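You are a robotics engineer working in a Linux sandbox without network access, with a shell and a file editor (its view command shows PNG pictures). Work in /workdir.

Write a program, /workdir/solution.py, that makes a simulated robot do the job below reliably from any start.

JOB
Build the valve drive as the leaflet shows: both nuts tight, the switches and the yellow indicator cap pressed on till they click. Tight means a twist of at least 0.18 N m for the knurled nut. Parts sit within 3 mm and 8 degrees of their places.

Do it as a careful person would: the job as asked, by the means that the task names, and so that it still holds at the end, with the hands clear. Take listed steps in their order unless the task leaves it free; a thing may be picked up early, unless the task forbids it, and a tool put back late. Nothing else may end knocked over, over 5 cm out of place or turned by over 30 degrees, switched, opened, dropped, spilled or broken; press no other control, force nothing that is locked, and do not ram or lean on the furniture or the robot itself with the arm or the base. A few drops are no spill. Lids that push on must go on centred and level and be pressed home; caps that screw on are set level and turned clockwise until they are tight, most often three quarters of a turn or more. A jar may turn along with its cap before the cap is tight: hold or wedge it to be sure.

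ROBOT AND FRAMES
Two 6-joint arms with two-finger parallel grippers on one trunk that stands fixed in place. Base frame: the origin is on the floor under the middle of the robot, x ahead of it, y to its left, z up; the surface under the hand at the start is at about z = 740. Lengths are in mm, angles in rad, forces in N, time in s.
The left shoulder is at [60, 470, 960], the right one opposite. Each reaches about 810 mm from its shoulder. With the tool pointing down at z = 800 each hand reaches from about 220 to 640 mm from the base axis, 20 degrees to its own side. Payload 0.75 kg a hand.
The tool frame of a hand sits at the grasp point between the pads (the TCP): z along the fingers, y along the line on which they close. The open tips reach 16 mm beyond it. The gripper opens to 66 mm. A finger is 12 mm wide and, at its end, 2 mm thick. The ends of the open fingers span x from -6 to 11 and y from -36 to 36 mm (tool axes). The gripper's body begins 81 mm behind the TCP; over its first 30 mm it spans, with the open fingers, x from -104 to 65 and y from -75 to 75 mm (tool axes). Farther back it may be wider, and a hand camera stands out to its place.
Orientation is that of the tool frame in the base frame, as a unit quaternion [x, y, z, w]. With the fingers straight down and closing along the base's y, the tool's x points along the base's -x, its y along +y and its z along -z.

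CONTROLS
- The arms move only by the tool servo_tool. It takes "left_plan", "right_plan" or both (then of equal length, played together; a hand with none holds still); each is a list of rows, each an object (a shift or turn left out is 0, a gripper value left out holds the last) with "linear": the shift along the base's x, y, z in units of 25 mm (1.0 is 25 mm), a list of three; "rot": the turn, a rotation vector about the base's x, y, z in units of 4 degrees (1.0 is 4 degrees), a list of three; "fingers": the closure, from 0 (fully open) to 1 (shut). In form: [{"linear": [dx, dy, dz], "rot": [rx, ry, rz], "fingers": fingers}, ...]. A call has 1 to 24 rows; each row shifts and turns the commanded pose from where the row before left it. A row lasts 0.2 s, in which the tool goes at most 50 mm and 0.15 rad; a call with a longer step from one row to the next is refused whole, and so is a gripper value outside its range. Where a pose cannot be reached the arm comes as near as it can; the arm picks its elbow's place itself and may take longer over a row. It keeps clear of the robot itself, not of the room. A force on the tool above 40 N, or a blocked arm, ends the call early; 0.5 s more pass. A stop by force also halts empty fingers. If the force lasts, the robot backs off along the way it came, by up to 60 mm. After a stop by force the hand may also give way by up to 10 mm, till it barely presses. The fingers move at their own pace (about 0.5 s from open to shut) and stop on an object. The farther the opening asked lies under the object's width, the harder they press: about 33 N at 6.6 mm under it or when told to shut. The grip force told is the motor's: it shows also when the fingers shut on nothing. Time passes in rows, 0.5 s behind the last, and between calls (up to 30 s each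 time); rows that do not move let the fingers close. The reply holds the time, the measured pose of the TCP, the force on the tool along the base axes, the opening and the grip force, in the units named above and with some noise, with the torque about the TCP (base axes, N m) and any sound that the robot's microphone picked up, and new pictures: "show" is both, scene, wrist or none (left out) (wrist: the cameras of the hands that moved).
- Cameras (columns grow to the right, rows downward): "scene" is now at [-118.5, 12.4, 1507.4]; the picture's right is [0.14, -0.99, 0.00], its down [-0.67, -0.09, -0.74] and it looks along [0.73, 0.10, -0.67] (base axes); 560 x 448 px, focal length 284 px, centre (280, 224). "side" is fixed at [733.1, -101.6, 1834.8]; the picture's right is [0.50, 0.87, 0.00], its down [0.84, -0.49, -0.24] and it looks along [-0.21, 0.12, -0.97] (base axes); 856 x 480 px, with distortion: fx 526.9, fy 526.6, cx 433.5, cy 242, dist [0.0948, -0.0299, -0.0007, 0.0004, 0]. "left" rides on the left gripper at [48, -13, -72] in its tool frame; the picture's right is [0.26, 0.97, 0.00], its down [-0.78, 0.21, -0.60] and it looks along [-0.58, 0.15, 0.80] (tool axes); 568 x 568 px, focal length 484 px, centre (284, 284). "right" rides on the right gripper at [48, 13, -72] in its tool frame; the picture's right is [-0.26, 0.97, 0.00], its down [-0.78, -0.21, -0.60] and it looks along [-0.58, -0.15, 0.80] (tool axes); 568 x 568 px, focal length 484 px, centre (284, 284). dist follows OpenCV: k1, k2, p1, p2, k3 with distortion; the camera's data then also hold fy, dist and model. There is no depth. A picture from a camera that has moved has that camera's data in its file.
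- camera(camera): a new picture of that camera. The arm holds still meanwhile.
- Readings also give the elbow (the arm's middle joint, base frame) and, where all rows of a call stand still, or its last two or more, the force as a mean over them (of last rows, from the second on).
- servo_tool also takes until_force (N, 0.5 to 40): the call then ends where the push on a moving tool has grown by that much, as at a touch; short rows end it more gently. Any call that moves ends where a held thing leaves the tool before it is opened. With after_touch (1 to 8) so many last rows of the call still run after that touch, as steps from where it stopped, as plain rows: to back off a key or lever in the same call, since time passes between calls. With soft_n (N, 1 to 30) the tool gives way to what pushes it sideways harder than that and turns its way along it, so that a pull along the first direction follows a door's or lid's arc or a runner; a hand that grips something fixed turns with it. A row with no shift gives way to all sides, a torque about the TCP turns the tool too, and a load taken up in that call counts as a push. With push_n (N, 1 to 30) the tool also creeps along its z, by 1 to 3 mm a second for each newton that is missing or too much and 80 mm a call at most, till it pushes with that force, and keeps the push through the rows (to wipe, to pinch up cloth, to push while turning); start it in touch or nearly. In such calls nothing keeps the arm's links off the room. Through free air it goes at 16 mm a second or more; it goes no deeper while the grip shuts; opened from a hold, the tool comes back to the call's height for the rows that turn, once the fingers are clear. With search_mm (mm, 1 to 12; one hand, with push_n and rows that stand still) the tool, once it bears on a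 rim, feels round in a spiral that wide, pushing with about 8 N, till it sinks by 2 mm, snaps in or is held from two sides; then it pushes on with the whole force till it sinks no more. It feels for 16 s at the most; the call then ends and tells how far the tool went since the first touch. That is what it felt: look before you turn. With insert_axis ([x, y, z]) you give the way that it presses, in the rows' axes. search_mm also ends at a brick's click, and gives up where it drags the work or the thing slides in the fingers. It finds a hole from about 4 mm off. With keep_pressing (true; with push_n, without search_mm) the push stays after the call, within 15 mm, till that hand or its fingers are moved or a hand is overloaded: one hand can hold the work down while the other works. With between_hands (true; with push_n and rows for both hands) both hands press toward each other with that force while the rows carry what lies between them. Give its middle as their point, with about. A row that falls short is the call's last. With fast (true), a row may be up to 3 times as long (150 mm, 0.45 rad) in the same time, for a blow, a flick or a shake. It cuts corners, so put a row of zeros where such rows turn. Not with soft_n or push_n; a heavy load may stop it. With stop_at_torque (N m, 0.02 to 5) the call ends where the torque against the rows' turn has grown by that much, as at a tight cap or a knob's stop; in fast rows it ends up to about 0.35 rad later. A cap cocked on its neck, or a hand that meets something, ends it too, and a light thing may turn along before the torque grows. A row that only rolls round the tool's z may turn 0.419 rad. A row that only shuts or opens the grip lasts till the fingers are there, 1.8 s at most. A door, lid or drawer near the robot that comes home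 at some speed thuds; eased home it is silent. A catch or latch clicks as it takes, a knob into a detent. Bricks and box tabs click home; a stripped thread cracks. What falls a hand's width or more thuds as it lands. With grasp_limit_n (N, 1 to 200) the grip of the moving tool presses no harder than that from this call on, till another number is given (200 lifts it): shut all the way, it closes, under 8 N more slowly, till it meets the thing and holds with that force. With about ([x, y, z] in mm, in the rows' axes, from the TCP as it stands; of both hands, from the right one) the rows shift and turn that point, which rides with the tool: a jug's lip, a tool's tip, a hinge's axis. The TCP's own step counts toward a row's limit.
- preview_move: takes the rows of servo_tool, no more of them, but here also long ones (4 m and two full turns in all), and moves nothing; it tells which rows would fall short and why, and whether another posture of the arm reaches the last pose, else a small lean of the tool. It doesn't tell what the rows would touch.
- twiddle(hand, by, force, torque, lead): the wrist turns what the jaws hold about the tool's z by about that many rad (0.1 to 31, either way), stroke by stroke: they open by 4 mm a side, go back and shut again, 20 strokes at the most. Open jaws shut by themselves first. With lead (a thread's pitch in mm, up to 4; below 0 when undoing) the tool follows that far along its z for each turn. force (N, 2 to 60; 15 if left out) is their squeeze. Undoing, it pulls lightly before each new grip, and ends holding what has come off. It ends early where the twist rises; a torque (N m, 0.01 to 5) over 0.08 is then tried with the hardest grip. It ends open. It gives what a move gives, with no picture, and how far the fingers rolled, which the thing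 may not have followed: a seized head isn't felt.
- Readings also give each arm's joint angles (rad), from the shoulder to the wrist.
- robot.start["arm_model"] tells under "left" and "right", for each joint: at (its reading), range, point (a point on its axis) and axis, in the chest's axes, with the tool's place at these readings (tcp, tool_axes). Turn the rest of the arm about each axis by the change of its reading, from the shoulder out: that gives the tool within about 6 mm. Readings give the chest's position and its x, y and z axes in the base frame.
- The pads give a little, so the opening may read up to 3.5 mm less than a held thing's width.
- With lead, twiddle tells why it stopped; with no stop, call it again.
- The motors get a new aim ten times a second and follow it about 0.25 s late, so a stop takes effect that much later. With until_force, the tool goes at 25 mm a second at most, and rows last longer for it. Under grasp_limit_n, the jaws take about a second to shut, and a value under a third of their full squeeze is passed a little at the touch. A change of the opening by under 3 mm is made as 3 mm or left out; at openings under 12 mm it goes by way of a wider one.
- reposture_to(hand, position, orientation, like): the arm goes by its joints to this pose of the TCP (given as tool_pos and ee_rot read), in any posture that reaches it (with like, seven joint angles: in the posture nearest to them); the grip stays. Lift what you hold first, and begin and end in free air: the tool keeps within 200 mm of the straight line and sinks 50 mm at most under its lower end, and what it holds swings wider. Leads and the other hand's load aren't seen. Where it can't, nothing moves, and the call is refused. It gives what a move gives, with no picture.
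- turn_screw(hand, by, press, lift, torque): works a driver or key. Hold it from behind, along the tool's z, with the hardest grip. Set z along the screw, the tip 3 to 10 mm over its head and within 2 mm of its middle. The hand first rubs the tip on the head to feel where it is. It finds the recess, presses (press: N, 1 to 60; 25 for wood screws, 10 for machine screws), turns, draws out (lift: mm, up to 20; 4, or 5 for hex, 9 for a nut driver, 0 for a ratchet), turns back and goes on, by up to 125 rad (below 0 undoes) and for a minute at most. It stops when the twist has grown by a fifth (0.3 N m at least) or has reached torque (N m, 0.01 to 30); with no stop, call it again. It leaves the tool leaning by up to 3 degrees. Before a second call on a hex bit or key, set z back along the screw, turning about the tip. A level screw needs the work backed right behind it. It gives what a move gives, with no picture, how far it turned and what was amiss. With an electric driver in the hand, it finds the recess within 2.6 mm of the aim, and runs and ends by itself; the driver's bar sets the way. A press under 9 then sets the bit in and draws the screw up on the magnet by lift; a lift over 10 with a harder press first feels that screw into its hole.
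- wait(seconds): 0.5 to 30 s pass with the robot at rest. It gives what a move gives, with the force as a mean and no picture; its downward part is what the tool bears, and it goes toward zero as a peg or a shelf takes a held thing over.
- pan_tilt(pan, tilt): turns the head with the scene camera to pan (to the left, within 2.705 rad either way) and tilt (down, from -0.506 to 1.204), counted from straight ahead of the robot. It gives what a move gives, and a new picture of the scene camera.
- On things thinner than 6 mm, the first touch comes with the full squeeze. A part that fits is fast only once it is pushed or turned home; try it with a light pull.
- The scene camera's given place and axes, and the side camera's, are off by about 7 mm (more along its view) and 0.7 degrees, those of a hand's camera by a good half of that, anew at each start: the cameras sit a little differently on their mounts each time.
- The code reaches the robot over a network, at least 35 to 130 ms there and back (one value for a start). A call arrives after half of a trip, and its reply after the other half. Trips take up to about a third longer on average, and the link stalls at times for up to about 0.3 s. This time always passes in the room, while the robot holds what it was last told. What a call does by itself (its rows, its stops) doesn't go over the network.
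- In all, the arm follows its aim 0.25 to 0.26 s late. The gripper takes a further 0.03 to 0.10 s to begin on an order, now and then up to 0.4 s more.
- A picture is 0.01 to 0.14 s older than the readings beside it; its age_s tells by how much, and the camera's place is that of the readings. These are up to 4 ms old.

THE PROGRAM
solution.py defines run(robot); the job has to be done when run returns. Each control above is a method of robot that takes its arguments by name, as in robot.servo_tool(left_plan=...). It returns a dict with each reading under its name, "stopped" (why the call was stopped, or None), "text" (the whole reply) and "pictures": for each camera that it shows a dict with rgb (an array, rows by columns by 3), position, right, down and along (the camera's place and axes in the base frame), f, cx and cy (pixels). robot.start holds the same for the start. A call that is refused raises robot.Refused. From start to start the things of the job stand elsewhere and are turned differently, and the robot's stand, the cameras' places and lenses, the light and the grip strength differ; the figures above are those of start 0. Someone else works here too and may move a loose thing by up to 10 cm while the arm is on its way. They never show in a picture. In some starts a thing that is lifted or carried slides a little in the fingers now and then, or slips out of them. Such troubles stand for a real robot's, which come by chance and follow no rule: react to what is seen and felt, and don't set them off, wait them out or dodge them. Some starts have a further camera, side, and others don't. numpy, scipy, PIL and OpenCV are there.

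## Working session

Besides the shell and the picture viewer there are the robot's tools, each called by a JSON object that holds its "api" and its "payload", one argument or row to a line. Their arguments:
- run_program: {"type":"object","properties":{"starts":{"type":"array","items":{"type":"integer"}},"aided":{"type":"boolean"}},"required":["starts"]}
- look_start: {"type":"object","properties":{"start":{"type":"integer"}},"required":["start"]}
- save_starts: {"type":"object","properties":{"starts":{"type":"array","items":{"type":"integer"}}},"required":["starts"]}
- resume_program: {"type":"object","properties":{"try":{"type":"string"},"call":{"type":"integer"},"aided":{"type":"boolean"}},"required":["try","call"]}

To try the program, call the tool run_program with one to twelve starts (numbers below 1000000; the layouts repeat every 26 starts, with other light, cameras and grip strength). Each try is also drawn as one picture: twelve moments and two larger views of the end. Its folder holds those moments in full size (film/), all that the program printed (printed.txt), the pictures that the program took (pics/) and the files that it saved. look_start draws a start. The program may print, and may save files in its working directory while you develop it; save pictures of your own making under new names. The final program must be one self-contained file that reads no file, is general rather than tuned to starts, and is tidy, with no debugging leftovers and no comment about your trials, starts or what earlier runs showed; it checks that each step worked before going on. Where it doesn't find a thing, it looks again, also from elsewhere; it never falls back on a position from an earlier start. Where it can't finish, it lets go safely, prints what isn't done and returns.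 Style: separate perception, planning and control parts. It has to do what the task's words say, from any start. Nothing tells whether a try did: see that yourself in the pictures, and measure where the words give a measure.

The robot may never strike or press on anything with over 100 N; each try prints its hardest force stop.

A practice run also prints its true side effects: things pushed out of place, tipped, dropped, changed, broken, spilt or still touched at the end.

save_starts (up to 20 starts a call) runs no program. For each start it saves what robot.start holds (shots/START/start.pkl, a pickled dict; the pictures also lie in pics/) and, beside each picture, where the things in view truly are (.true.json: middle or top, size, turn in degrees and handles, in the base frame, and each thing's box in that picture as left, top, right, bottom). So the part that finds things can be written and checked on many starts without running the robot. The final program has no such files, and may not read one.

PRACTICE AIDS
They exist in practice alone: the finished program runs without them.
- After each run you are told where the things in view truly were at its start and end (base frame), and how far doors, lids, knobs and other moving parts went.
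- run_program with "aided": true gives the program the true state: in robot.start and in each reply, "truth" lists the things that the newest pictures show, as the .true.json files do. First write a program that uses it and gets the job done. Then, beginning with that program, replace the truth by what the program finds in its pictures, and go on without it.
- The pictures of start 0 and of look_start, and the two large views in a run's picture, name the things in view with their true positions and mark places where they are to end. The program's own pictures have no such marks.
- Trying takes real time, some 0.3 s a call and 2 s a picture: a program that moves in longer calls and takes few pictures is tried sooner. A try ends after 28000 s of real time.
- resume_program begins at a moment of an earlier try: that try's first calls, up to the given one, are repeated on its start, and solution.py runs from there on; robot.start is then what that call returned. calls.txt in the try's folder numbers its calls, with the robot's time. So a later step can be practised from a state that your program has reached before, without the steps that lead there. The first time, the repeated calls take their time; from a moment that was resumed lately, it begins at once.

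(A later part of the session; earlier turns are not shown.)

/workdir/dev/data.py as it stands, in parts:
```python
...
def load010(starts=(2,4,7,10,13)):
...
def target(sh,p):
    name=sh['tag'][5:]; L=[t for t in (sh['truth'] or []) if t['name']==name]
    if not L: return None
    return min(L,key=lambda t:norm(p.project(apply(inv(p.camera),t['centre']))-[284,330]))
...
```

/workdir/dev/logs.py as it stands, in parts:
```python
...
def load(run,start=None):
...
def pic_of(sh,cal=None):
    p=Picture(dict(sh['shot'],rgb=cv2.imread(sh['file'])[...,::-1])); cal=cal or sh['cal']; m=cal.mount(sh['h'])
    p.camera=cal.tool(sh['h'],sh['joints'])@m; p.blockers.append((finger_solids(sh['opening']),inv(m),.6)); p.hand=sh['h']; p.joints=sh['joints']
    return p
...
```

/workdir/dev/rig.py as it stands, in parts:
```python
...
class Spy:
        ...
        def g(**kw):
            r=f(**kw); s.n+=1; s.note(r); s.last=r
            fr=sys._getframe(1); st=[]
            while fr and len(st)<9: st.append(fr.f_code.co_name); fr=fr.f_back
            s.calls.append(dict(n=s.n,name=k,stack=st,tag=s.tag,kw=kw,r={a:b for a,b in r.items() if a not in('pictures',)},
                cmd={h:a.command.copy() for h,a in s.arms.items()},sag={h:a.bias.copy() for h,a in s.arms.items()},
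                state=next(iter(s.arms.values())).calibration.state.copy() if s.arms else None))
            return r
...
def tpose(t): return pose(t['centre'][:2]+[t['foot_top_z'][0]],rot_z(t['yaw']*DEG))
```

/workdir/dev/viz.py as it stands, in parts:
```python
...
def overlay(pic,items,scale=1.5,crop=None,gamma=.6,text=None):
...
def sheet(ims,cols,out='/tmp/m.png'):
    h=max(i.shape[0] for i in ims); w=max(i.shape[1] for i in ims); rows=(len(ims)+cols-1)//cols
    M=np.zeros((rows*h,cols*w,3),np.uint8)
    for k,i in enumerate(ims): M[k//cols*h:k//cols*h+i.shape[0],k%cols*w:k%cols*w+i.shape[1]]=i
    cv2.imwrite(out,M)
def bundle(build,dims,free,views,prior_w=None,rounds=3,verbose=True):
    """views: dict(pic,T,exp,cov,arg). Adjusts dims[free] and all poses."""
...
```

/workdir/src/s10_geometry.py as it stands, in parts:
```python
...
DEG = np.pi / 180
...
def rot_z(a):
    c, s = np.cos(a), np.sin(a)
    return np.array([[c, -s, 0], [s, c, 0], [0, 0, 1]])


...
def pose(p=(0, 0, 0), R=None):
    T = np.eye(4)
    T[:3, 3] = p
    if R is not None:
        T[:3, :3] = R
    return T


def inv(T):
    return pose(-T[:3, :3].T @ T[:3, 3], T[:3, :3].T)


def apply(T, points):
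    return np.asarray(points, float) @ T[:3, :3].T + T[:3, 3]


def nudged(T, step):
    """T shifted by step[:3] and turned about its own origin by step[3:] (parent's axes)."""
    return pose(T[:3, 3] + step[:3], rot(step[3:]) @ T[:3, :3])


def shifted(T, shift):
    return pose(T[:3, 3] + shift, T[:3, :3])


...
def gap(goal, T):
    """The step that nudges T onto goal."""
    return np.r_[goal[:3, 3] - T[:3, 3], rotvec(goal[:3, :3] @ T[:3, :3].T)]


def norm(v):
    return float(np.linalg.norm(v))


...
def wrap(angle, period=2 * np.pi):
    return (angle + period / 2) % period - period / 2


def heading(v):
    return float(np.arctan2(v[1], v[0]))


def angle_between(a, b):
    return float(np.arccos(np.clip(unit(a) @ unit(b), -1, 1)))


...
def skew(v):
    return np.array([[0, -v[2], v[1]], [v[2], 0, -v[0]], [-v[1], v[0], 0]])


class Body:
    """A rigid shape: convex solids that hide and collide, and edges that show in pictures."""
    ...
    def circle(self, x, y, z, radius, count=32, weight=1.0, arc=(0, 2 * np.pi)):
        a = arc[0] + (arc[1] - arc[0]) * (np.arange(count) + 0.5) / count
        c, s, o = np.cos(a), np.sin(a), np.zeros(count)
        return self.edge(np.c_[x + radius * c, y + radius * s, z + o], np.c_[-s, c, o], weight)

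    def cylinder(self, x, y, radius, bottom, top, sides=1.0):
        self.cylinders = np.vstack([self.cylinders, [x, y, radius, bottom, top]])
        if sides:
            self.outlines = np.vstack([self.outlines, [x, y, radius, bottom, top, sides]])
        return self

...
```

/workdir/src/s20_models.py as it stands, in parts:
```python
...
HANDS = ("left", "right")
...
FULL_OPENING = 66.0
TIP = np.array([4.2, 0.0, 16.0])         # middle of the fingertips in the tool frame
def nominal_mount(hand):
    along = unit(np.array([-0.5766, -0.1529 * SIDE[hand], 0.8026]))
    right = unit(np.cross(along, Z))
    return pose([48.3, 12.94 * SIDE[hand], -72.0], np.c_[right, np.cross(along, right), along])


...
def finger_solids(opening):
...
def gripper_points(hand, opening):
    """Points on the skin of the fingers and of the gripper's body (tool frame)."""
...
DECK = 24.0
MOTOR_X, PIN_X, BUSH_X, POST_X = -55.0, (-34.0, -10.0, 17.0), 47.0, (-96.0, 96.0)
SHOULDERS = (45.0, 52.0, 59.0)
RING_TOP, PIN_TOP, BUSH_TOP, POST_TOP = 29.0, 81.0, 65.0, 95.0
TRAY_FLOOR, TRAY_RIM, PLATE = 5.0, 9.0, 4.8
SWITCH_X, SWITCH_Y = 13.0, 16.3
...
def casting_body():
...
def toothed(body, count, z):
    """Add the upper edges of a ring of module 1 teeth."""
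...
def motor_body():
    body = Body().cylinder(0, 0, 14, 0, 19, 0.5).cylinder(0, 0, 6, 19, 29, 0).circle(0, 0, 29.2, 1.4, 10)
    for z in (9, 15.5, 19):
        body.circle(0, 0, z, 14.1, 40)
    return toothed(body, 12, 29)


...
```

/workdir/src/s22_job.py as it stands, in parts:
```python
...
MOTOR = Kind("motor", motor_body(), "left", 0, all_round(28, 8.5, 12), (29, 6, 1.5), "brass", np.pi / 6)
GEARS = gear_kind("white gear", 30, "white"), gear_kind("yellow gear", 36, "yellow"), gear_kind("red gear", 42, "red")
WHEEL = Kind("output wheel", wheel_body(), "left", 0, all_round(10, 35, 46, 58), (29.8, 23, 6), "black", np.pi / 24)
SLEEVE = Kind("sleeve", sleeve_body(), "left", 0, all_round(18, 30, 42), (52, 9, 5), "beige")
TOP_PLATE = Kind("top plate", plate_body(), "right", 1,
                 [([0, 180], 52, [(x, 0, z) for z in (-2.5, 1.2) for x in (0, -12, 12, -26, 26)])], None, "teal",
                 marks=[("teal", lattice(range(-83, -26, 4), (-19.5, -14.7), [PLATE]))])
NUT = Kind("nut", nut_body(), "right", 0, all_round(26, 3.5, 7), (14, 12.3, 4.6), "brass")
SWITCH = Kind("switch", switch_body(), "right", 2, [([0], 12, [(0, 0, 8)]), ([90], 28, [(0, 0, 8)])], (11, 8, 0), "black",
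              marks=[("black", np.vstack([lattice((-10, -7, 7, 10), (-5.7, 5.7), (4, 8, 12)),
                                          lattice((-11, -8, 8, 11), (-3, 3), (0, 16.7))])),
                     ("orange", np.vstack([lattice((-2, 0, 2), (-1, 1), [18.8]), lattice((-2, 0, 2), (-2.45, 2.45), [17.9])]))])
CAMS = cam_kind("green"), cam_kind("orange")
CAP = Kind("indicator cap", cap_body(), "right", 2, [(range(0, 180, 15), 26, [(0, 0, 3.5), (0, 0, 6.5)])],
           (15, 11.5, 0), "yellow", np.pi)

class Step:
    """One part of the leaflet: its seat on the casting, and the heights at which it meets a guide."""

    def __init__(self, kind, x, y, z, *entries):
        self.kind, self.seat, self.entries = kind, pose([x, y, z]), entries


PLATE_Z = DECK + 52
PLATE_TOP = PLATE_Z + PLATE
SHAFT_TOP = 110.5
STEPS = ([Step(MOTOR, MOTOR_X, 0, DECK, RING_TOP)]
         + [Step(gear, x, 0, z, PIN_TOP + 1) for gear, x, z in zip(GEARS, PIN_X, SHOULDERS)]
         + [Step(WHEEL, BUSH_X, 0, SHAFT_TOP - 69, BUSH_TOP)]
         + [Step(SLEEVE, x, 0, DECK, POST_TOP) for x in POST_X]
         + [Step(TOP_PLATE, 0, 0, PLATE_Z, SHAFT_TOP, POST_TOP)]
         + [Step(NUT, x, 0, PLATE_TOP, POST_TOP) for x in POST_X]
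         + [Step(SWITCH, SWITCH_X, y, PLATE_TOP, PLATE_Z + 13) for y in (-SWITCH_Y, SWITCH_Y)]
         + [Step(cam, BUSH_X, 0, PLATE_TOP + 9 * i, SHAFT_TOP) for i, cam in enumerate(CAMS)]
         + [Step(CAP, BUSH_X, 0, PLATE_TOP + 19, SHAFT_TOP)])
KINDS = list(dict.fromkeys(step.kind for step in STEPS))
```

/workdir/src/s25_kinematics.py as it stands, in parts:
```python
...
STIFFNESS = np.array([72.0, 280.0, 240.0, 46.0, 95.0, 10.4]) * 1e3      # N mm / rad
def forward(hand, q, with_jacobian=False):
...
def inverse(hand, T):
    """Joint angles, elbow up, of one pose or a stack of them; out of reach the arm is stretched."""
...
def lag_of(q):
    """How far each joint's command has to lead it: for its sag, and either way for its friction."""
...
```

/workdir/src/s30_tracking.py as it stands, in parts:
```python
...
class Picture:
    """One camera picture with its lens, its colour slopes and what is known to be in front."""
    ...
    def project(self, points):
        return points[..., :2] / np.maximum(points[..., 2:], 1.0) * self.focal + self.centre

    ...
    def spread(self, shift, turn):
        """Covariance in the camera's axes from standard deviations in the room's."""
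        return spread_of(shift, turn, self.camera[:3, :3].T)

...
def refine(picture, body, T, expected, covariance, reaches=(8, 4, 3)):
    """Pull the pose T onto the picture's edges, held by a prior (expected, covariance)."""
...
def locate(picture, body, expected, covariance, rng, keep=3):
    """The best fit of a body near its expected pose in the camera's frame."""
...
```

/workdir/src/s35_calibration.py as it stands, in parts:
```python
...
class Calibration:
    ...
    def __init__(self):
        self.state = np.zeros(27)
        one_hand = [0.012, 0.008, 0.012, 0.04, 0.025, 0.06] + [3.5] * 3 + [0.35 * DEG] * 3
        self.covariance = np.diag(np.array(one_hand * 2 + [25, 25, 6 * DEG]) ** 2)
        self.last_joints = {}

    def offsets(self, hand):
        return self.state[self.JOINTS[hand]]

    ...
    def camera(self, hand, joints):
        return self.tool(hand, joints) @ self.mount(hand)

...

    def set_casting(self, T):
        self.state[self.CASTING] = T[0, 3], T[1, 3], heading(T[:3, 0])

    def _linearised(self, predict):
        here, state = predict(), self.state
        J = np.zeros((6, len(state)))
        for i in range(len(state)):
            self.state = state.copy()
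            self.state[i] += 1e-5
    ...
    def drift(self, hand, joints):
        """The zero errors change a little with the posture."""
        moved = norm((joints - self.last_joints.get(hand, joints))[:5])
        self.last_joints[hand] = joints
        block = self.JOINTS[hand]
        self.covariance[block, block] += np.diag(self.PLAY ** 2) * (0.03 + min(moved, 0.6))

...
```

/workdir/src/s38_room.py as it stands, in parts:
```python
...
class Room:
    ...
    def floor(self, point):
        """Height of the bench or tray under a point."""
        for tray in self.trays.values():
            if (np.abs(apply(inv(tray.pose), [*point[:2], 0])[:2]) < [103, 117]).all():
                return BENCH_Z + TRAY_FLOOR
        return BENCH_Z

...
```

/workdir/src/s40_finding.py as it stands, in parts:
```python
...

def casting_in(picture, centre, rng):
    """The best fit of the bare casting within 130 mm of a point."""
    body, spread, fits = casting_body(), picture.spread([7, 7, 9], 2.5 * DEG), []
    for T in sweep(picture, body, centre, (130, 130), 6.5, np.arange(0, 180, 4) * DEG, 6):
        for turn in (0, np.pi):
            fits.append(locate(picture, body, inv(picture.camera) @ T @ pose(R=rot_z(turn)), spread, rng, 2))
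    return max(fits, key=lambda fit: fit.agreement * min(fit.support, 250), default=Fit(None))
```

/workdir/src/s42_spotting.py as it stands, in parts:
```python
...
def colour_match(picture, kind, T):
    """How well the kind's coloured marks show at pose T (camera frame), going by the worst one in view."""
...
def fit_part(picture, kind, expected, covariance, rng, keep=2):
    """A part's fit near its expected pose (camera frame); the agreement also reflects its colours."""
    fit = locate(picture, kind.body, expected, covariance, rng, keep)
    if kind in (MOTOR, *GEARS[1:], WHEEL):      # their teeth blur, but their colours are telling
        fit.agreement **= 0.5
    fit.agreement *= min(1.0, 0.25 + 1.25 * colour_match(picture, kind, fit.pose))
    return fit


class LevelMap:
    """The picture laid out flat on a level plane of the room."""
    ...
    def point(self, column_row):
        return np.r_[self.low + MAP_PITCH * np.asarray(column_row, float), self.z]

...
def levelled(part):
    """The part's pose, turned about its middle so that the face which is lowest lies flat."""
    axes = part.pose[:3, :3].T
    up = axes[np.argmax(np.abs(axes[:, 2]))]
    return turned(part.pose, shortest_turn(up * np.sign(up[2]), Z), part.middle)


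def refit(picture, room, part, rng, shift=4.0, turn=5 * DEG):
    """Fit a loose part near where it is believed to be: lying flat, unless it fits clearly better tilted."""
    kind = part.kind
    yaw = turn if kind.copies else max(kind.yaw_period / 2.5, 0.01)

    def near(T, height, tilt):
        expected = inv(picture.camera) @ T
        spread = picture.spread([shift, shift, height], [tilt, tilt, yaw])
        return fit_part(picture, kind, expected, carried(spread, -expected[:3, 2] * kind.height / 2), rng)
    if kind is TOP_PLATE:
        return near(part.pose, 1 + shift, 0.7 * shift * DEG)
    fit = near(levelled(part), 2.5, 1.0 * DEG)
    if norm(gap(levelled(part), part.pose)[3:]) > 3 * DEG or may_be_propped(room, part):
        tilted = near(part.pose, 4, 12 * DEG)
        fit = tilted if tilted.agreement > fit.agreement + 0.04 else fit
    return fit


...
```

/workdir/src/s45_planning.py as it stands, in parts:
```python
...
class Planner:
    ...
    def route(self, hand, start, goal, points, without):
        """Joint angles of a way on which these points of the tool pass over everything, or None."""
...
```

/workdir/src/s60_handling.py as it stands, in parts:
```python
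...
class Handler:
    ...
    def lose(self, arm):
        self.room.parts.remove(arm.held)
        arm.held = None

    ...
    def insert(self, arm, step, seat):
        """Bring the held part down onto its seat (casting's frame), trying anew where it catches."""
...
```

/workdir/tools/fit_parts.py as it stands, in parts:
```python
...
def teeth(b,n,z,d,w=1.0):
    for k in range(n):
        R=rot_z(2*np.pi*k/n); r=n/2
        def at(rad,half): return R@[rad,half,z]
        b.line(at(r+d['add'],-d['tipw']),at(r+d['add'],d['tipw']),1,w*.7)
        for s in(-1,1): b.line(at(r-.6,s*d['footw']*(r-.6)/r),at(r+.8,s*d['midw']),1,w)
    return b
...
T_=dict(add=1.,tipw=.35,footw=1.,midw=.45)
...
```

View /tmp/m.png

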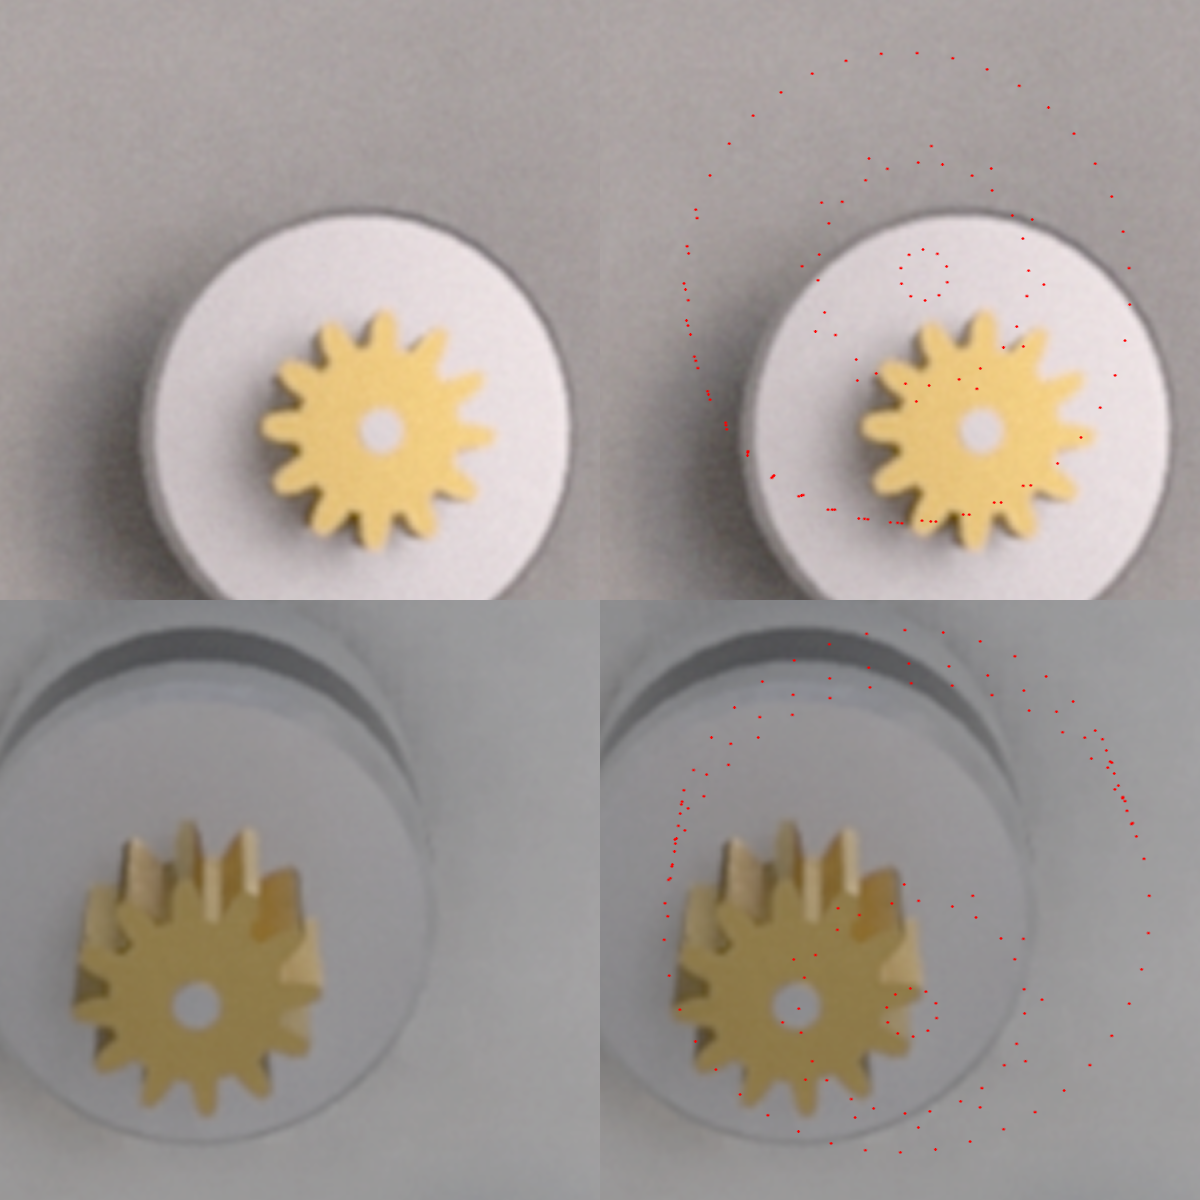

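```bash
cd /workdir; cat dev/data.py | cut -c1-200; cat > /tmp/mot.py <<'EOF'
import sys; sys.path.insert(0,'/workdir/dev'); sys.path.insert(0,'/workdir/tools')
import data
from logs import *
from fit_parts import teeth,T_
def motor(d,a):
    b=Body().cylinder(0,0,13.4,0,d['hb'],0).cylinder(0,0,14,0,18.2,.5).cylinder(0,0,6,d['hb'],29,0)
    b.circle(0,0,d['hb'],d['rt'],40).circle(0,0,d['b0'],d['rb'],40).circle(0,0,d['b1'],d['rb'],40).circle(0,0,29.2,d['rd'],10)
    return teeth(b,12,29,d)
dims=dict(hb=19,rt=13.4,b0=9,b1=15.5,rb=14.1,rd=1.4,**T_); dims['add']=1.05
rng=np.random.default_rng(0); views=[]; P=[]
for run,s in ((14,4),(14,10),(14,2)):
    D=load(run,s)
    for sh in D['shots']:
        if 'inspect' in sh['stack']:
            p=pic_of(sh); T=[T for n,T in sh['parts'] if n=='motor'][0]; z=[t for t in sh['truth'] if t['name']=='drive motor'][0]['foot_top_z'][0]
            P.append((p,T,z)); break
for sh in data.load010():
    if 'motor' in sh['tag']:
        p=data.pic_of(sh); t=data.target(sh,p)
        if t is not None and t['tilt']<5: P.append((p,tpose(t),t['foot_top_z'][0]))
for p,T,z in P:
    T=pose([*T[:2,3],z],rot_z(heading(T[:3,0]))); exp=inv(p.camera)@T; cov=p.spread([5,5,.5],[.5*DEG,.5*DEG,12*DEG])
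    f=locate(p,motor(dims,0),exp,cov,rng); views.append(dict(pic=p,T=f.pose,exp=exp,cov=cov,z=z)); print('%.2f'%f.agreement,end=' ')
views=[v for v in views]
bundle(motor,dims,'hb rt b0 b1 rb rd add midw'.split(),views,rounds=5,verbose=False)
ims=[]
for v in views:
    p=v['pic']; b=motor(dims,0); wide=p.spread([5,5,5],[.5*DEG,.5*DEG,12*DEG])
    f=refine(p,b,v['T'],v['T'],wide,(4,3,3)); g=refine(p,MOTOR.body,v['T'],v['T'],wide,(4,3,3))
    print('%.2f z %.1f   old %.2f z %.1f'%(f.agreement,(p.camera@f.pose)[2,3]-v['z'],g.agreement,(p.camera@g.pose)[2,3]-v['z']),'dist %.0f'%v['T'][2,3])
    c=p.project(apply(v['T'],[0,0,14])); r=22*484/v['T'][2,3]; ims.append(cv2.resize(overlay(p,[(b,v['T'])],200/r,(c[0]-r,c[1]-r,c[0]+r,c[1]+r)),(400,400)))
sheet(ims[:6],3)
EOF
python /tmp/mot.py
```

```text
import sys,glob,re; sys.path.insert(0,'/workdir/dev')
from rig import *
from viz import *
def load010(starts=(2,4,7,10,13)):
    out=[]
    for s in starts:
        d=f'/workdir/runs/010_start{s}'; D=pickle.load(open(d+'/shots.pkl','rb')); cal=D['cal']
        import json
        js=[(f,json.load(open(f))) for f in sorted(glob.glob(d+'/pics/*.json')) if 'true' not in f and '000_' not in f]
        for sh in D['shots']:
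            f=min((f for f in js if sh['h'] in f[0]),key=lambda f:norm(np.subtract(f[1]['position'],sh['shot']['position'])))[0]
            sh['file']=f[:-5]+'.png'; sh['start']=s; sh['cal']=cal; sh['all']=D['truth']; out.append(sh)
    return out
def pic_of(sh):
    p=Picture(dict(sh['shot'],rgb=cv2.imread(sh['file'])[...,::-1])); cal=sh['cal']; m=cal.mount(sh['h'])
    p.camera=cal.tool(sh['h'],sh['joints'])@m; p.blockers.append((finger_solids(sh['opening']),inv(m),.6)); p.hand=sh['h']
    return p
def target(sh,p):
    name=sh['tag'][5:]; L=[t for t in (sh['truth'] or []) if t['name']==name]
    if not L: return None
    return min(L,key=lambda t:norm(p.project(apply(inv(p.camera),t['centre']))-[284,330]))
def crop(sh,r=60,scale=2.5):
    p=pic_of(sh); t=target(sh,p)
    if t is None: return None
    c=apply(inv(p.camera),t['centre']); u=p.project(c); r=r*484/c[2]/3.2
    M=np.array([[scale*60/r,0,0],[0,scale*60/r,0]]); M[:,2]=scale*60-M[0,0]*u
    im=cv2.warpAffine((255*(p.rgb[...,::-1]/255.)**.65).astype(np.uint8),M,(int(120*scale),)*2,flags=cv2.INTER_CUBIC)[::-1,::-1].copy()
    cv2.putText(im,'%d %s y%d t%d'%(sh['start'],sh['file'][-13:-9].strip('/_'),t['yaw'],t['tilt']),(2,12),0,.4,(0,255,255),1); return im
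0.79 0.70 0.70 0.73 0.68 0.71 0.61 0.77 0.73 0.78 0.65 0.00 0.00 hb=18.93(0.13) rt=13.98(0.03) b0=8.75(0.24) b1=15.20(0.22) rb=13.94(0.05) rd=1.35(0.04) add=0.79(0.05) midw=0.39(0.07)
0.89 z -5.0   old 0.92 z -6.3 dist 143
0.80 z -0.3   old 0.77 z -1.3 dist 128
0.88 z 1.0   old 0.88 z 0.1 dist 138
0.85 z 1.7   old 0.84 z 0.4 dist 179
0.85 z 1.4   old 0.85 z 0.6 dist 193
0.81 z 1.0   old 0.79 z -0.1 dist 178
0.74 z -0.6   old 0.72 z -1.6 dist 191
0.89 z -0.8   old 0.88 z -1.9 dist 186
0.88 z -0.7   old 0.87 z -1.9 dist 180
0.77 z -1.3   old 0.76 z -3.6 dist 191
0.77 z -0.1   old 0.75 z -1.1 dist 185
0.00 z 0.0   old 0.00 z 0.0 dist 169Traceback (most recent call last):
  File "/tmp/mot.py", line 31, in <module>
    c=p.project(apply(v['T'],[0,0,14])); r=22*484/v['T'][2,3]; ims.append(cv2.resize(overlay(p,[(b,v['T'])],200/r,(c[0]-r,c[1]-r,c[0]+r,c[1]+r)),(400,400)))
                                                                          ~~~~~~~~~~^^^^^^^^^^^^^^^^^^^^^^^^^^^^^^^^^^^^^^^^^^^^^^^^^^^^^^^^^^^^^^^^^^^^^^^
cv2.error: OpenCV(4.12.0) /io/opencv/modules/imgproc/src/resize.cpp:4208: error: (-215:Assertion failed) !ssize.empty() in function 'resize'
```

View /tmp/m.png

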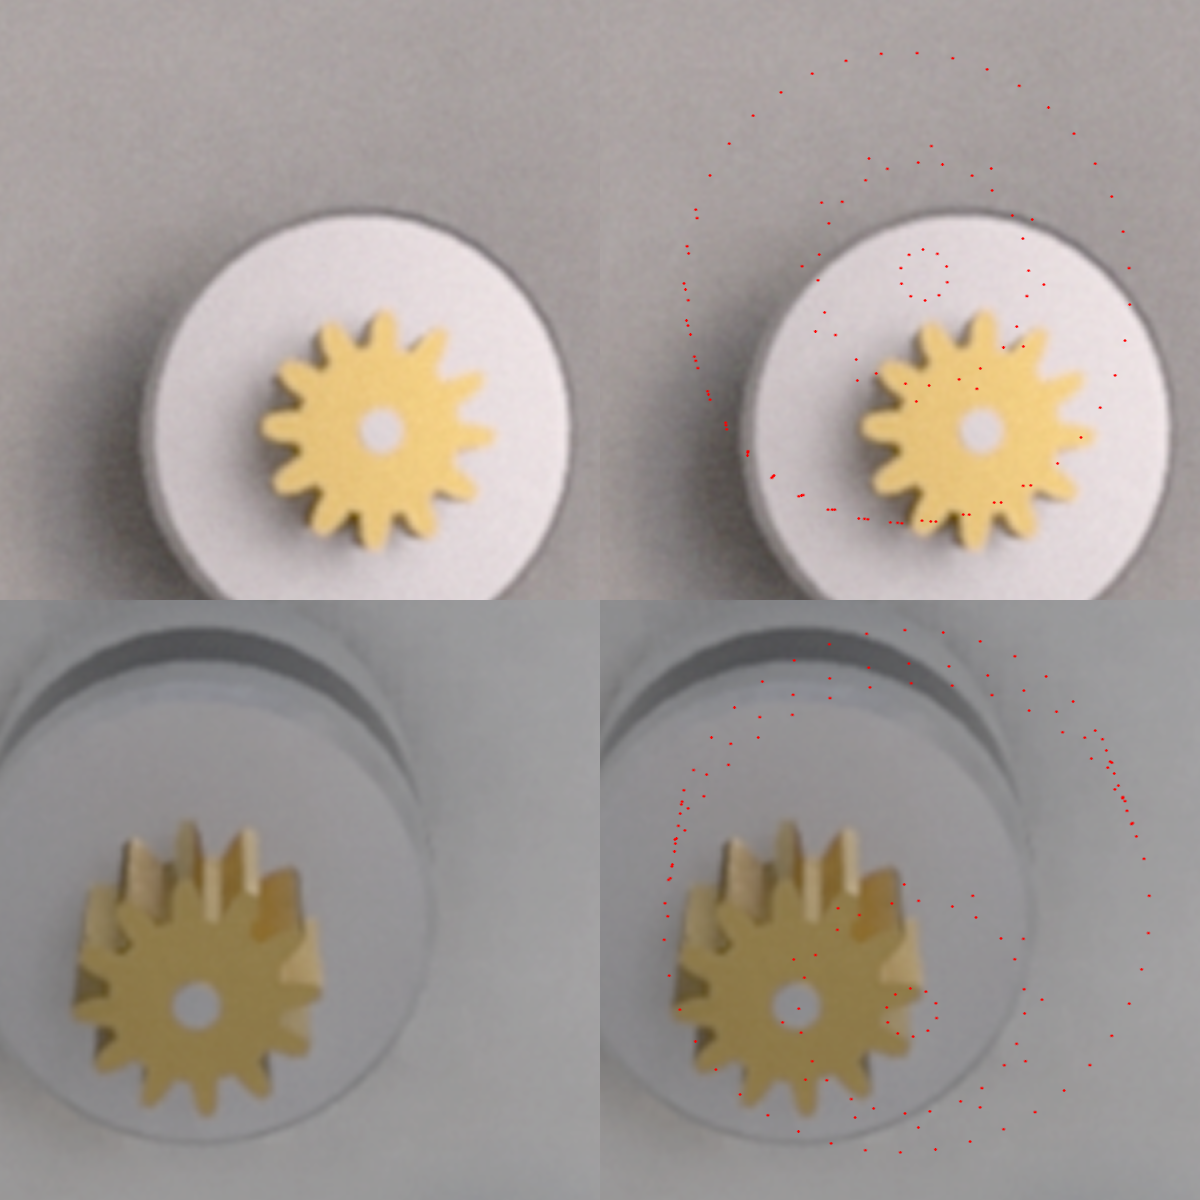

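```bash
cd /workdir; python - <<'EOF'
import sys; sys.path.insert(0,'/workdir/dev')
from logs import *
D=load(22,2)
for c in D['calls']:
    if 'heard' in c['r']: print(repr(c['r']['heard']), list(c['r'].keys()))
print([list(c['r'].keys()) for c in D['calls'] if c['name']=='camera'][0])
D=load(21,2)
print([ (c['name'],c['r']['time_s']) for c in D['calls'][20:24]], [c['r']['stopped'] for c in D['calls'] if c['r'].get('stopped')])
D=load(14,10); print([c['r']['stopped'] for c in D['calls'] if c['r'].get('stopped')])
EOF
grep -E "==|aim|lower|seen" runs/014_start2/notes.txt | cut -c1-110
```

```text
'snap' ['stopped', 'text', 'time_s', 'left_tool_pos', 'left_ee_rot', 'left_force', 'left_wrist_torque', 'left_gripper_width', 'left_gripper_force', 'left_joint angles', 'left_elbow', 'right_tool_pos', 'right_ee_rot', 'right_force', 'right_wrist_torque', 'right_gripper_width', 'right_gripper_force', 'right_joint angles', 'right_elbow', "left joints allow a turn about the tool's z of", 'chest position', 'chest axes', 'head pan, tilt', 'heard', 'truth']
['stopped', 'text', 'taken', 'truth']
40 53s == motor left True lean 0 [ 4.2  0.  24.5]
53 72s aim True [ 0.4  0.2  6.9 -0.1 -0.1 -0. ]
54 73s lower -2.00 [ 0.2 -0.2  0.5 -0.2 -0.1  0. ] [-0.6  0.9  8.8] None
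55 74s lower -2.00 [ 0.  -0.4  0.5 -0.2 -0.1  0. ] [-6.8  9.2  6.7] None
59 77s seen [-0.2 -0.1 -1.   0.1  0.2  0.1]
59 77s == white gear left True lean 0 [ 4.2  0.  23.5]
73 94s aim False [ 1.6  0.6 38.2  0.4 -0.2  0.1]
74 95s lower 30.00 [ 0.7 -0.6 32.6  0.1 -0.2  0.3] [ 2.1 -1.9 12.1] None
75 97s lower -2.00 [ 0.7 -0.5 -0.2  0.3  0.   0.2] [-1.3  1.8  8.6] None
79 101s seen [ 0.3  0.  -0.1  0.1 -0.2  1.4]
79 101s == yellow gear left True lean 0 [ 3.6 -2.1 23.5]
91 117s aim True [ 0.2  0.4 32.3 -0.   0.   0.4]
92 118s lower 23.00 [ 0.7  0.5 23.1 -0.2 -0.1  0. ] [-1.   0.2  2.3] None
93 120s lower -2.00 [ 0.5  0.2 -0.1 -0.4  0.1  0. ] [1.2 0.1 8. ] None
97 124s seen [ 0.5  0.4 -0.9 -0.2  0.1 -1.7]
97 124s == red gear left True lean 0 [ 4.2  0.  23.5]
111 144s aim False [-0.2  2.1 24.5  0.2 -0.1  0.1]
112 145s lower 16.00 [-0.1 -0.3 18.7  0.1 -0.1 -0.1] [-8.7  8.6  2.4] None
113 146s lower -2.00 [0.6 0.2 2.1 0.1 0.1 0.1] [ 2.1 -3.1  1.5] None
114 148s lower 34.00 [ 0.1  1.8 32.5  0.2  0.1  0.1] [ 0.9 -0.7 -6.7] None
117 150s aim True [-0.1  0.1 26.7  0.2 -0.1  0. ]
118 152s lower 16.00 [ 0.2  0.2 14.7 -0.   0.1  0.1] [ 2.4 -2.8  2.8] None
119 153s lower -2.00 [ 0.3 -0.1 -0.1 -0.  -0.2 -0.2] [0.6 0.1 9.9] None
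123 157s seen [-0.  -0.1 -0.3 -0.2 -0.  -1.8]
123 157s == output wheel left True lean 4 [ 5.2  0.9 51. ]
139 178s aim False [-0.5 -0.5 26.4 -0.1 -0.2  0. ]
140 179s lower 16.50 [ 0.2 -0.1 17.8 -0.3  0.2  0.1] [ 1.6 -1.2  3.6] None
141 180s lower -2.00 [ 0.4  0.2 -0.  -0.1  0.   0.3] [-0.8  0.8  5.7] None
145 185s seen [ 0.   0.3 -0.6 -0.1  0.2  0.4]
145 185s == sleeve left True lean 0 [ 4.2  0.  46. ]
159 201s aim False [ 0.5  1.9 72.8  0.6  0.  -0. ]
160 203s lower 64.00 [ 0.4 -0.  64.5  0.1 -0.1  0. ] [-0.1  1.1  3. ] None
161 206s lower -2.00 [ 0.6 -0.4 -0.1 -0.3 -0.2  0.4] [ 1.2 -0.2  3.8] None
165 209s seen [ 0.2 -0.2 -1.3  0.1 -0.3 -0. ]
165 209s == sleeve left True lean 0 [ 4.2  0.  46. ]
172 219s == sleeve left True lean 0 [ 4.2  0.  46. ]
187 236s aim False [-0.6  0.4 72.9  0.1  0.  -0. ]
188 237s lower 64.00 [-0.1  0.1 62.9  0.1  0.  -0.1] [-0.2 -0.2  2.3] None
189 239s lower -2.00 [ 0.6 -0.3 -1.4  0.  -0.1  0.3] [0.7 0.  9.8] None
193 243s seen [ 0.  -0.3 -1.2  0.  -0.3  0. ]
193 243s == top plate right False lean 44 [ 8.1 -0.  15.4]
211 270s == top plate left True lean 0 [ 4.2  0.  13.5]
227 298s aim False [ 0.6  0.2 36.4  0.2 -0.   0.4]
228 299s lower 27.50 [-0.1 -0.3 28.1 -0.  -0.1 -0.1] [ 1.2 -0.9  2.5] None
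229 300s lower 12.00 [ 0.1 -0.6 11.8 -0.  -0.1  0. ] [ 1.  -0.3  2.4] None
230 302s lower -2.00 [ 0.3 -0.6  0.1 -0.  -0.1 -0. ] [0.6 0.2 4. ] None
234 305s seen [-0.3 -0.6 -0.9  0.2 -0.2 -0. ]Traceback (most recent call last):
  File "<stdin>", line 8, in <module>
KeyError: 'time_s'
```

```bash
cd /workdir; python - <<'EOF'
import re
def sub(f,a,b,cnt=1):
    s=open(f).read(); assert a in s,(f,a); open(f,'w').write(s.replace(a,b,cnt))
# motor model
sub('src/s20_models.py','''    for z in (9, 15.5, 19):
        body.circle(0, 0, z, 14.1, 40)
    return toothed(body, 12, 29)''','''    for z in (8.8, 15.2, 18.7):
        body.circle(0, 0, z, 13.95, 40)
    return toothed(body.circle(0, 0, 19, 13.4, 40, 0.4), 12, 29)''')
# steps
s=open('src/s22_job.py').read(); i=s.index('class Step:')
s=s[:i]+'''class Step:
    """One part of the leaflet: its seat on the casting, and the heights at which it meets a guide."""

    def __init__(self, kind, x, y, z, *entries, proud=0.0):
        self.kind, self.seat, self.entries = kind, pose([x, y, z]), entries
        self.rest = shifted(self.seat, proud * Z)      # where it lies till it is screwed or pressed home

    def holds(self, T):
        """Whether a part at this pose (casting's frame) is in its place."""
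        yaw = wrap(heading(T[:3, 0]), 2 * np.pi / self.kind.copies) if self.kind.copies else 0.0
        return (norm(T[:2, 3] - self.seat[:2, 3]) < 2.5 and self.seat[2, 3] - 3 < T[2, 3] < self.rest[2, 3] + 2.5
                and angle_between(T[:3, 2], Z) < 5 * DEG and abs(yaw) < 5.5 * DEG)


PLATE_Z = DECK + 52
PLATE_TOP = PLATE_Z + PLATE
SHAFT_TOP = 110.5
THREAD_PITCH = 1.25
STEPS = ([Step(MOTOR, MOTOR_X, 0, DECK, RING_TOP)]
         + [Step(gear, x, 0, z, PIN_TOP + 1) for gear, x, z in zip(GEARS, PIN_X, SHOULDERS)]
         + [Step(WHEEL, BUSH_X, 0, SHAFT_TOP - 69, BUSH_TOP)]
         + [Step(SLEEVE, x, 0, DECK, POST_TOP) for x in POST_X]
         + [Step(TOP_PLATE, 0, 0, PLATE_Z, SHAFT_TOP, POST_TOP)]
         + [Step(NUT, x, 0, PLATE_TOP, POST_TOP, proud=7.2) for x in POST_X]
         + [Step(SWITCH, SWITCH_X, y, PLATE_TOP, PLATE_Z + 13, proud=1.7) for y in (-SWITCH_Y, SWITCH_Y)]
         + [Step(cam, BUSH_X, 0, PLATE_TOP + 9 * i, SHAFT_TOP) for i, cam in enumerate(CAMS)]
         + [Step(CAP, BUSH_X, 0, PLATE_TOP + 19, SHAFT_TOP, proud=2.0)])
KINDS = list(dict.fromkeys(step.kind for step in STEPS))

# Parts that click home: the height of the face to press on, the fingers' opening, and the fingers' azimuths.
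PRESSED = {SWITCH: (16.7, 14.0, [a + turn for a in (90, 78, 102, 66, 114) for turn in (0, 180)]),
           CAP: (15.0, 6.0, range(0, 360, 15))}
'''
open('src/s22_job.py','w').write(s)
# calibration
sub('src/s35_calibration.py','''    def set_casting(self, T):
        self.state[self.CASTING] = T[0, 3], T[1, 3], heading(T[:3, 0])
''','''    def set_casting(self, T):
        self.state[self.CASTING] = T[0, 3], T[1, 3], heading(T[:3, 0])
        self.loosen(25)

    def loosen(self, shift):
        """The casting stands free, and may have been pushed about this far."""
        self.covariance[self.CASTING, self.CASTING] += np.diag(np.array([shift, shift, shift / 180]) ** 2)
''')
sub('src/s35_calibration.py','[25, 25, 6 * DEG]','[0, 0, 0]')
sub('src/s40_finding.py','''def casting_in(picture, centre, rng):
    """The best fit of the bare casting within 130 mm of a point."""
    body, spread, fits = casting_body(), picture.spread([7, 7, 9], 2.5 * DEG), []''','''def casting_in(picture, body, centre, rng):
    """The best fit of the casting within 130 mm of a point."""
    spread, fits = picture.spread([7, 7, 9], 2.5 * DEG), []''')
# round parts keep their yaw; floor snap
sub('src/s42_spotting.py','''    fit.agreement *= min(1.0, 0.25 + 1.25 * colour_match(picture, kind, fit.pose))
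    return fit
''','''    fit.agreement *= min(1.0, 0.25 + 1.25 * colour_match(picture, kind, fit.pose))
    if not kind.copies:
        fit.pose = fit.pose @ pose(R=rot_z(heading(fit.pose[:3, :3].T @ expected[:3, 0])))
    return fit
''')
sub('src/s42_spotting.py','''    fit = near(levelled(part), 2.5, 1.0 * DEG)
''','''    flat = levelled(part)
    hover = apply(flat, part.corners)[:, 2].min() - room.floor(part.middle)
    if abs(hover) < 4.5:
        sight = part.middle - picture.camera[:3, 3]
        fit = near(shifted(flat, -hover * sight / min(sight[2], -0.4 * norm(sight))), 0.6, 1.0 * DEG)
    if abs(hover) >= 4.5 or fit.agreement < 0.8:
        free = near(flat, 2.5, 1.0 * DEG)
        fit = free if abs(hover) >= 4.5 or free.agreement > fit.agreement + 0.05 else fit
''')
EOF
cat > /workdir/src/s50_arm.py <<'EOF'
from s45_planning import *  # LINK

# =====================================================================================
# Control: one arm, moved in spite of its friction and sag
# =====================================================================================

ROW_TURN = 0.14          # the most that a plain row turns the tool


def log(*a):  # LINK
    pass  # LINK


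class Setback(Exception):
    """A move did not go as planned, and its step has to be taken up anew."""


class Arm:
    """Turns true poses into servo rows, and learns how far each joint lags its command."""

    def __init__(self, robot, hand, planner):
        self.robot, self.hand, self.planner = robot, hand, planner
        self.room, self.calibration = planner.room, planner.room.calibration
        self.other = None
        self.bias = np.zeros((2, 6))               # what lag_of misses, for falling and for rising angles
        self.held, self.width = None, 0.0
        self.gripped = self.in_hand = None         # its pose in the tool frame, as gripped and as last seen
        self.stopped, self.clicked = None, False
        self.read(robot.start)
        self.anchor()

    def read(self, reply):
        hand = self.hand
        reading = pose(reply[hand + "_tool_pos"], Rotation.from_quat(reply[hand + "_ee_rot"]).as_matrix())
        self.joints = inverse(hand, reading)
        self.opening = float(reply[hand + "_gripper_width"])
        self.force = np.array(reply[hand + "_force"], float)
        self.torque = np.array(reply[hand + "_wrist_torque"], float)

    def anchor(self):
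        """The robot has set the commanded pose itself, to about where the arm is."""
        self.command, self.synced = forward(self.hand, self.joints + self.lead(self.joints, 0)), False

    def call(self, control, **arguments):
        try:
            reply = control(**arguments)
        except self.robot.Refused as refusal:
            self.anchor()
            raise Setback("the robot refused a move: %s" % refusal) from None
        self.stopped = reply["stopped"]
        self.clicked |= any(sound in str(reply.get("heard")) for sound in ("snap", "click"))
        for arm in (self, self.other):
            arm.read(reply)
            if self.stopped:
                arm.anchor()
        if self.held and self.opening < self.width - 5:
            part, self.held = self.held, None
            part.pose = self.tool @ self.in_hand
            self.room.lose(part)
            raise Setback("the %s slipped out of the fingers" % part.kind.name)

    @property
    def tool(self):
        return self.calibration.tool(self.hand, self.joints)

    def joints_for(self, T):
        return inverse(self.hand, T) - self.calibration.offsets(self.hand)

    def sync(self):
        """Make the command known again after the robot has changed it. Only in free air."""
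        if self.synced:
            return
        goal = forward(self.hand, self.joints + self.lead(self.joints, 0))
        try:
            self.call(self.robot.reposture_to, hand=self.hand, position=goal[:3, 3].tolist(),
                      orientation=Rotation.from_matrix(goal[:3, :3]).as_quat().tolist(),
                      like=np.insert(self.joints, 2, 0.0).tolist())
        except Setback:
            log("sync failed")  # LINK
            return
        self.other.anchor()
        if not self.stopped:
            self.command, self.synced = goal, True

    def play(self, commands, opening=None, **options):
        """Send one row for each commanded pose; False if the robot stopped early."""
        for first in range(0, len(commands), 24):
            rows = []
            for command in commands[first:first + 24]:
                step = gap(command, self.command)
                rows.append({"linear": (step[:3] / 25).tolist(), "rot": (step[3:] / (4 * DEG)).tolist()})
                self.command = command
            if opening is not None and first == 0:
                rows[0]["fingers"] = float(np.clip(1 - opening / FULL_OPENING, 0, 1))
            self.call(self.robot.servo_tool, **{self.hand + "_plan": rows}, **options)
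            if self.stopped:
                return False
        return True

    def grip(self, opening):
        return self.play([self.command], opening)

    def spaced(self, joint_path, stride, swing=ROW_TURN):
        """Commanded poses along a path of commanded joint angles, at most a stride and a swing apart."""
        fine = [self.command]
        joint_path = [inverse(self.hand, self.command)] + list(joint_path)
        for a, b in zip(joint_path, joint_path[1:]):
            count = int(np.abs(b - a).max() / 0.02) + 1
            fine += [forward(self.hand, a + (b - a) * (i + 1) / count) for i in range(count)]
        steps = np.array([gap(b, a) for a, b in zip(fine, fine[1:])])
        way = np.r_[0, np.cumsum(np.maximum(np.linalg.norm(steps[:, :3], axis=1) / stride,
                                            np.linalg.norm(steps[:, 3:], axis=1) / swing) + 1e-9)]
        commands = []
        for mark in np.linspace(0, way[-1], int(way[-1]) + 2)[1:]:
            i = min(np.searchsorted(way, mark) - 1, len(steps) - 1)
            commands.append(nudged(fine[i], steps[i] * (mark - way[i]) / (way[i + 1] - way[i])))
        return commands

    def lead(self, joints, sense):
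        """Command minus angle of joints that are moving in this sense (-1 to 1)."""
        sag, friction = lag_of(joints)
        return sag + self.bias.mean(0) + sense * (friction + (self.bias[1] - self.bias[0]) / 2)

    def leaning(self):
        """In which sense the command is now drawing each joint, as a share of its friction."""
        sag, friction = lag_of(self.joints)
        return (inverse(self.hand, self.command) - self.joints - sag - self.bias.mean(0)) / friction

    def led(self, joint_path):
        """The commands that take the joints along the path, each led by its lag; and how each moved last."""
        resting = np.clip(self.leaning(), -0.8, 0.8)
        reached, commands, sense = self.joints.copy(), [], np.zeros(6)
        for joints in joint_path:
            sense = np.where(np.abs(joints - reached) > 1e-3, np.sign(joints - reached), sense)
            moving = (np.abs(joints - reached) > 1e-3) | ((joints - reached) * sense > 0)
            reached = np.where(moving, joints, reached)
            commands.append(reached + self.lead(reached, np.where(sense != 0, sense, resting)))
        return commands, sense

    def follow(self, joint_path, stride=45.0, opening=None, free=True, swing=ROW_TURN, **options):
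        """Move through joint angles. In free air, the error at the end teaches the lag."""
        before = self.joints
        commands, sense = self.led(joint_path)
        commands = self.spaced(commands, stride, swing)
        last = gap(commands[-1], ([self.command] + commands)[-2])
        rest = int(np.searchsorted([5, 14, 25], max(norm(last[:3]), 200 * norm(last[3:]))))
        if swing > ROW_TURN:
            options["fast"] = True
        if not self.play(commands + commands[-1:] * rest, opening, **options):
            return False
        if free:
            short = sense * (joint_path[-1] - self.joints) > 0
            slid = short | (sense * (self.joints - before) > 2e-3) | ((sense != 0) & (len(joint_path) > 1))
            surprise = slid * (inverse(self.hand, self.command) - self.joints - self.lead(self.joints, sense))
            shares = 0.65 + 0.35 * np.outer([-1, 1], sense)
            self.bias = 0.98 * self.bias + 0.3 * shares * np.clip(surprise, -0.008, 0.008)
            if np.abs(surprise[:5]).max() > 0.028:
                log("surprise", surprise * 1e3)  # LINK
                self.synced = False
        return True

    def push(self, force, point, at=None, stride=8.0):
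        """Press a point of the tool against what it touches (at this tool pose), with a force in the room's axes."""
        joints = self.joints if at is None else self.joints_for(at)
        T, J = forward(self.hand, joints + self.calibration.offsets(self.hand), True)
        give = J.T @ np.r_[force, np.cross(T[:3, :3] @ point, force)] / STIFFNESS
        goal = joints + give + self.lead(joints, np.clip(give / lag_of(joints)[1] * 3, -1, 1))
        commands = self.spaced([goal], stride)
        return self.play(commands + commands[-1:])

    def straight(self, goal):
        """Joint angles along the straight way to a pose."""
        start = self.tool
        step = gap(goal, start)
        count = int(max(norm(step[:3]) / 8, norm(step[3:]) / 0.08)) + 1
        return [self.joints_for(nudged(start, step * (i + 1) / count)) for i in range(count)]

    def move(self, goal, stride=25.0, opening=None, free=True):
        return self.follow(self.straight(goal), stride, opening, free)

    def skin(self, opening):
        """Points on the gripper and on what it holds (tool frame)."""
        points = list(gripper_points(self.hand, round(opening)))
        if self.held:
            points.append(apply(self.in_hand, np.vstack([self.held.corners, self.held.body.points[::3]])))
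        return np.vstack(points)

    def travel(self, goal, opening=None):
        """Go to a pose over everything that is in the way."""
        for _ in range(2):
            self.sync()
            skin = self.skin(max(self.opening, opening or 0))
            path = self.planner.route(self.hand, self.joints, self.joints_for(goal), skin, self.held)
            if path is None:
                raise Setback("no free way for the %s hand" % self.hand)
            if not self.follow(path, opening=opening):
                raise Setback("the %s hand was stopped on its way" % self.hand)
            if self.synced:
                break

    def settle(self, goal, point=TIP, side=0.7, height=1.5, turn=1.0 * DEG, tries=2):
        """Bring a point of the tool onto its place under goal, by the joints that stick least."""
        scale = 1 / np.array([side, side, height, turn, turn, turn])
        for attempt in range(tries + 1):
            T, J = forward(self.hand, self.joints + self.calibration.offsets(self.hand), True)
            J[:3] -= skew(T[:3, :3] @ point) @ J[3:]
            error = np.r_[apply(goal, point) - apply(T, point), gap(goal, T)[3:]] * scale
            if max(norm(error[:2]), abs(error[2]), norm(error[3:])) < 1:
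                return True
            if attempt == tries:
                return False
            lead = self.leaning()
            options = []
            for used in ([0, 3, 4, 5], [0, 2, 3, 4, 5], [0, 1, 3, 4, 5], [0, 1, 2, 3, 4, 5]):
                A = J[:, used] * scale[:, None]
                change = np.zeros(6)
                change[used] = np.linalg.solve(A.T @ A + np.eye(len(used)) / 0.05 ** 2, A.T @ error)
                reversals = (change * lead < 0) @ [0, 0.9, 0.35, 0, 0, 0]
                options.append((norm(error - (J @ change) * scale) + reversals + 0.1 * len(used), change))
            if not self.follow([self.joints + min(options, key=lambda option: option[0])[1]]):
                return False

    def picture(self):
        """A new picture of this hand's camera, placed by the calibration."""
        picture = Picture(self.robot.camera(camera=self.hand)["pictures"][self.hand])
        self.joints = inverse(self.hand, picture.reading @ inv(nominal_mount(self.hand)))
        picture.hand, picture.joints = self.hand, self.joints
        self.calibration.drift(self.hand, self.joints)
        mount = self.calibration.mount(self.hand)
        picture.camera = self.tool @ mount
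        picture.blockers.append((finger_solids(self.opening), inv(mount), 0.6))
        return picture


def both_arms(robot, planner):
    left, right = (Arm(robot, hand, planner) for hand in HANDS)
    left.other, right.other = right, left
    return {"left": left, "right": right}
EOF
```

```text
(no output)
```

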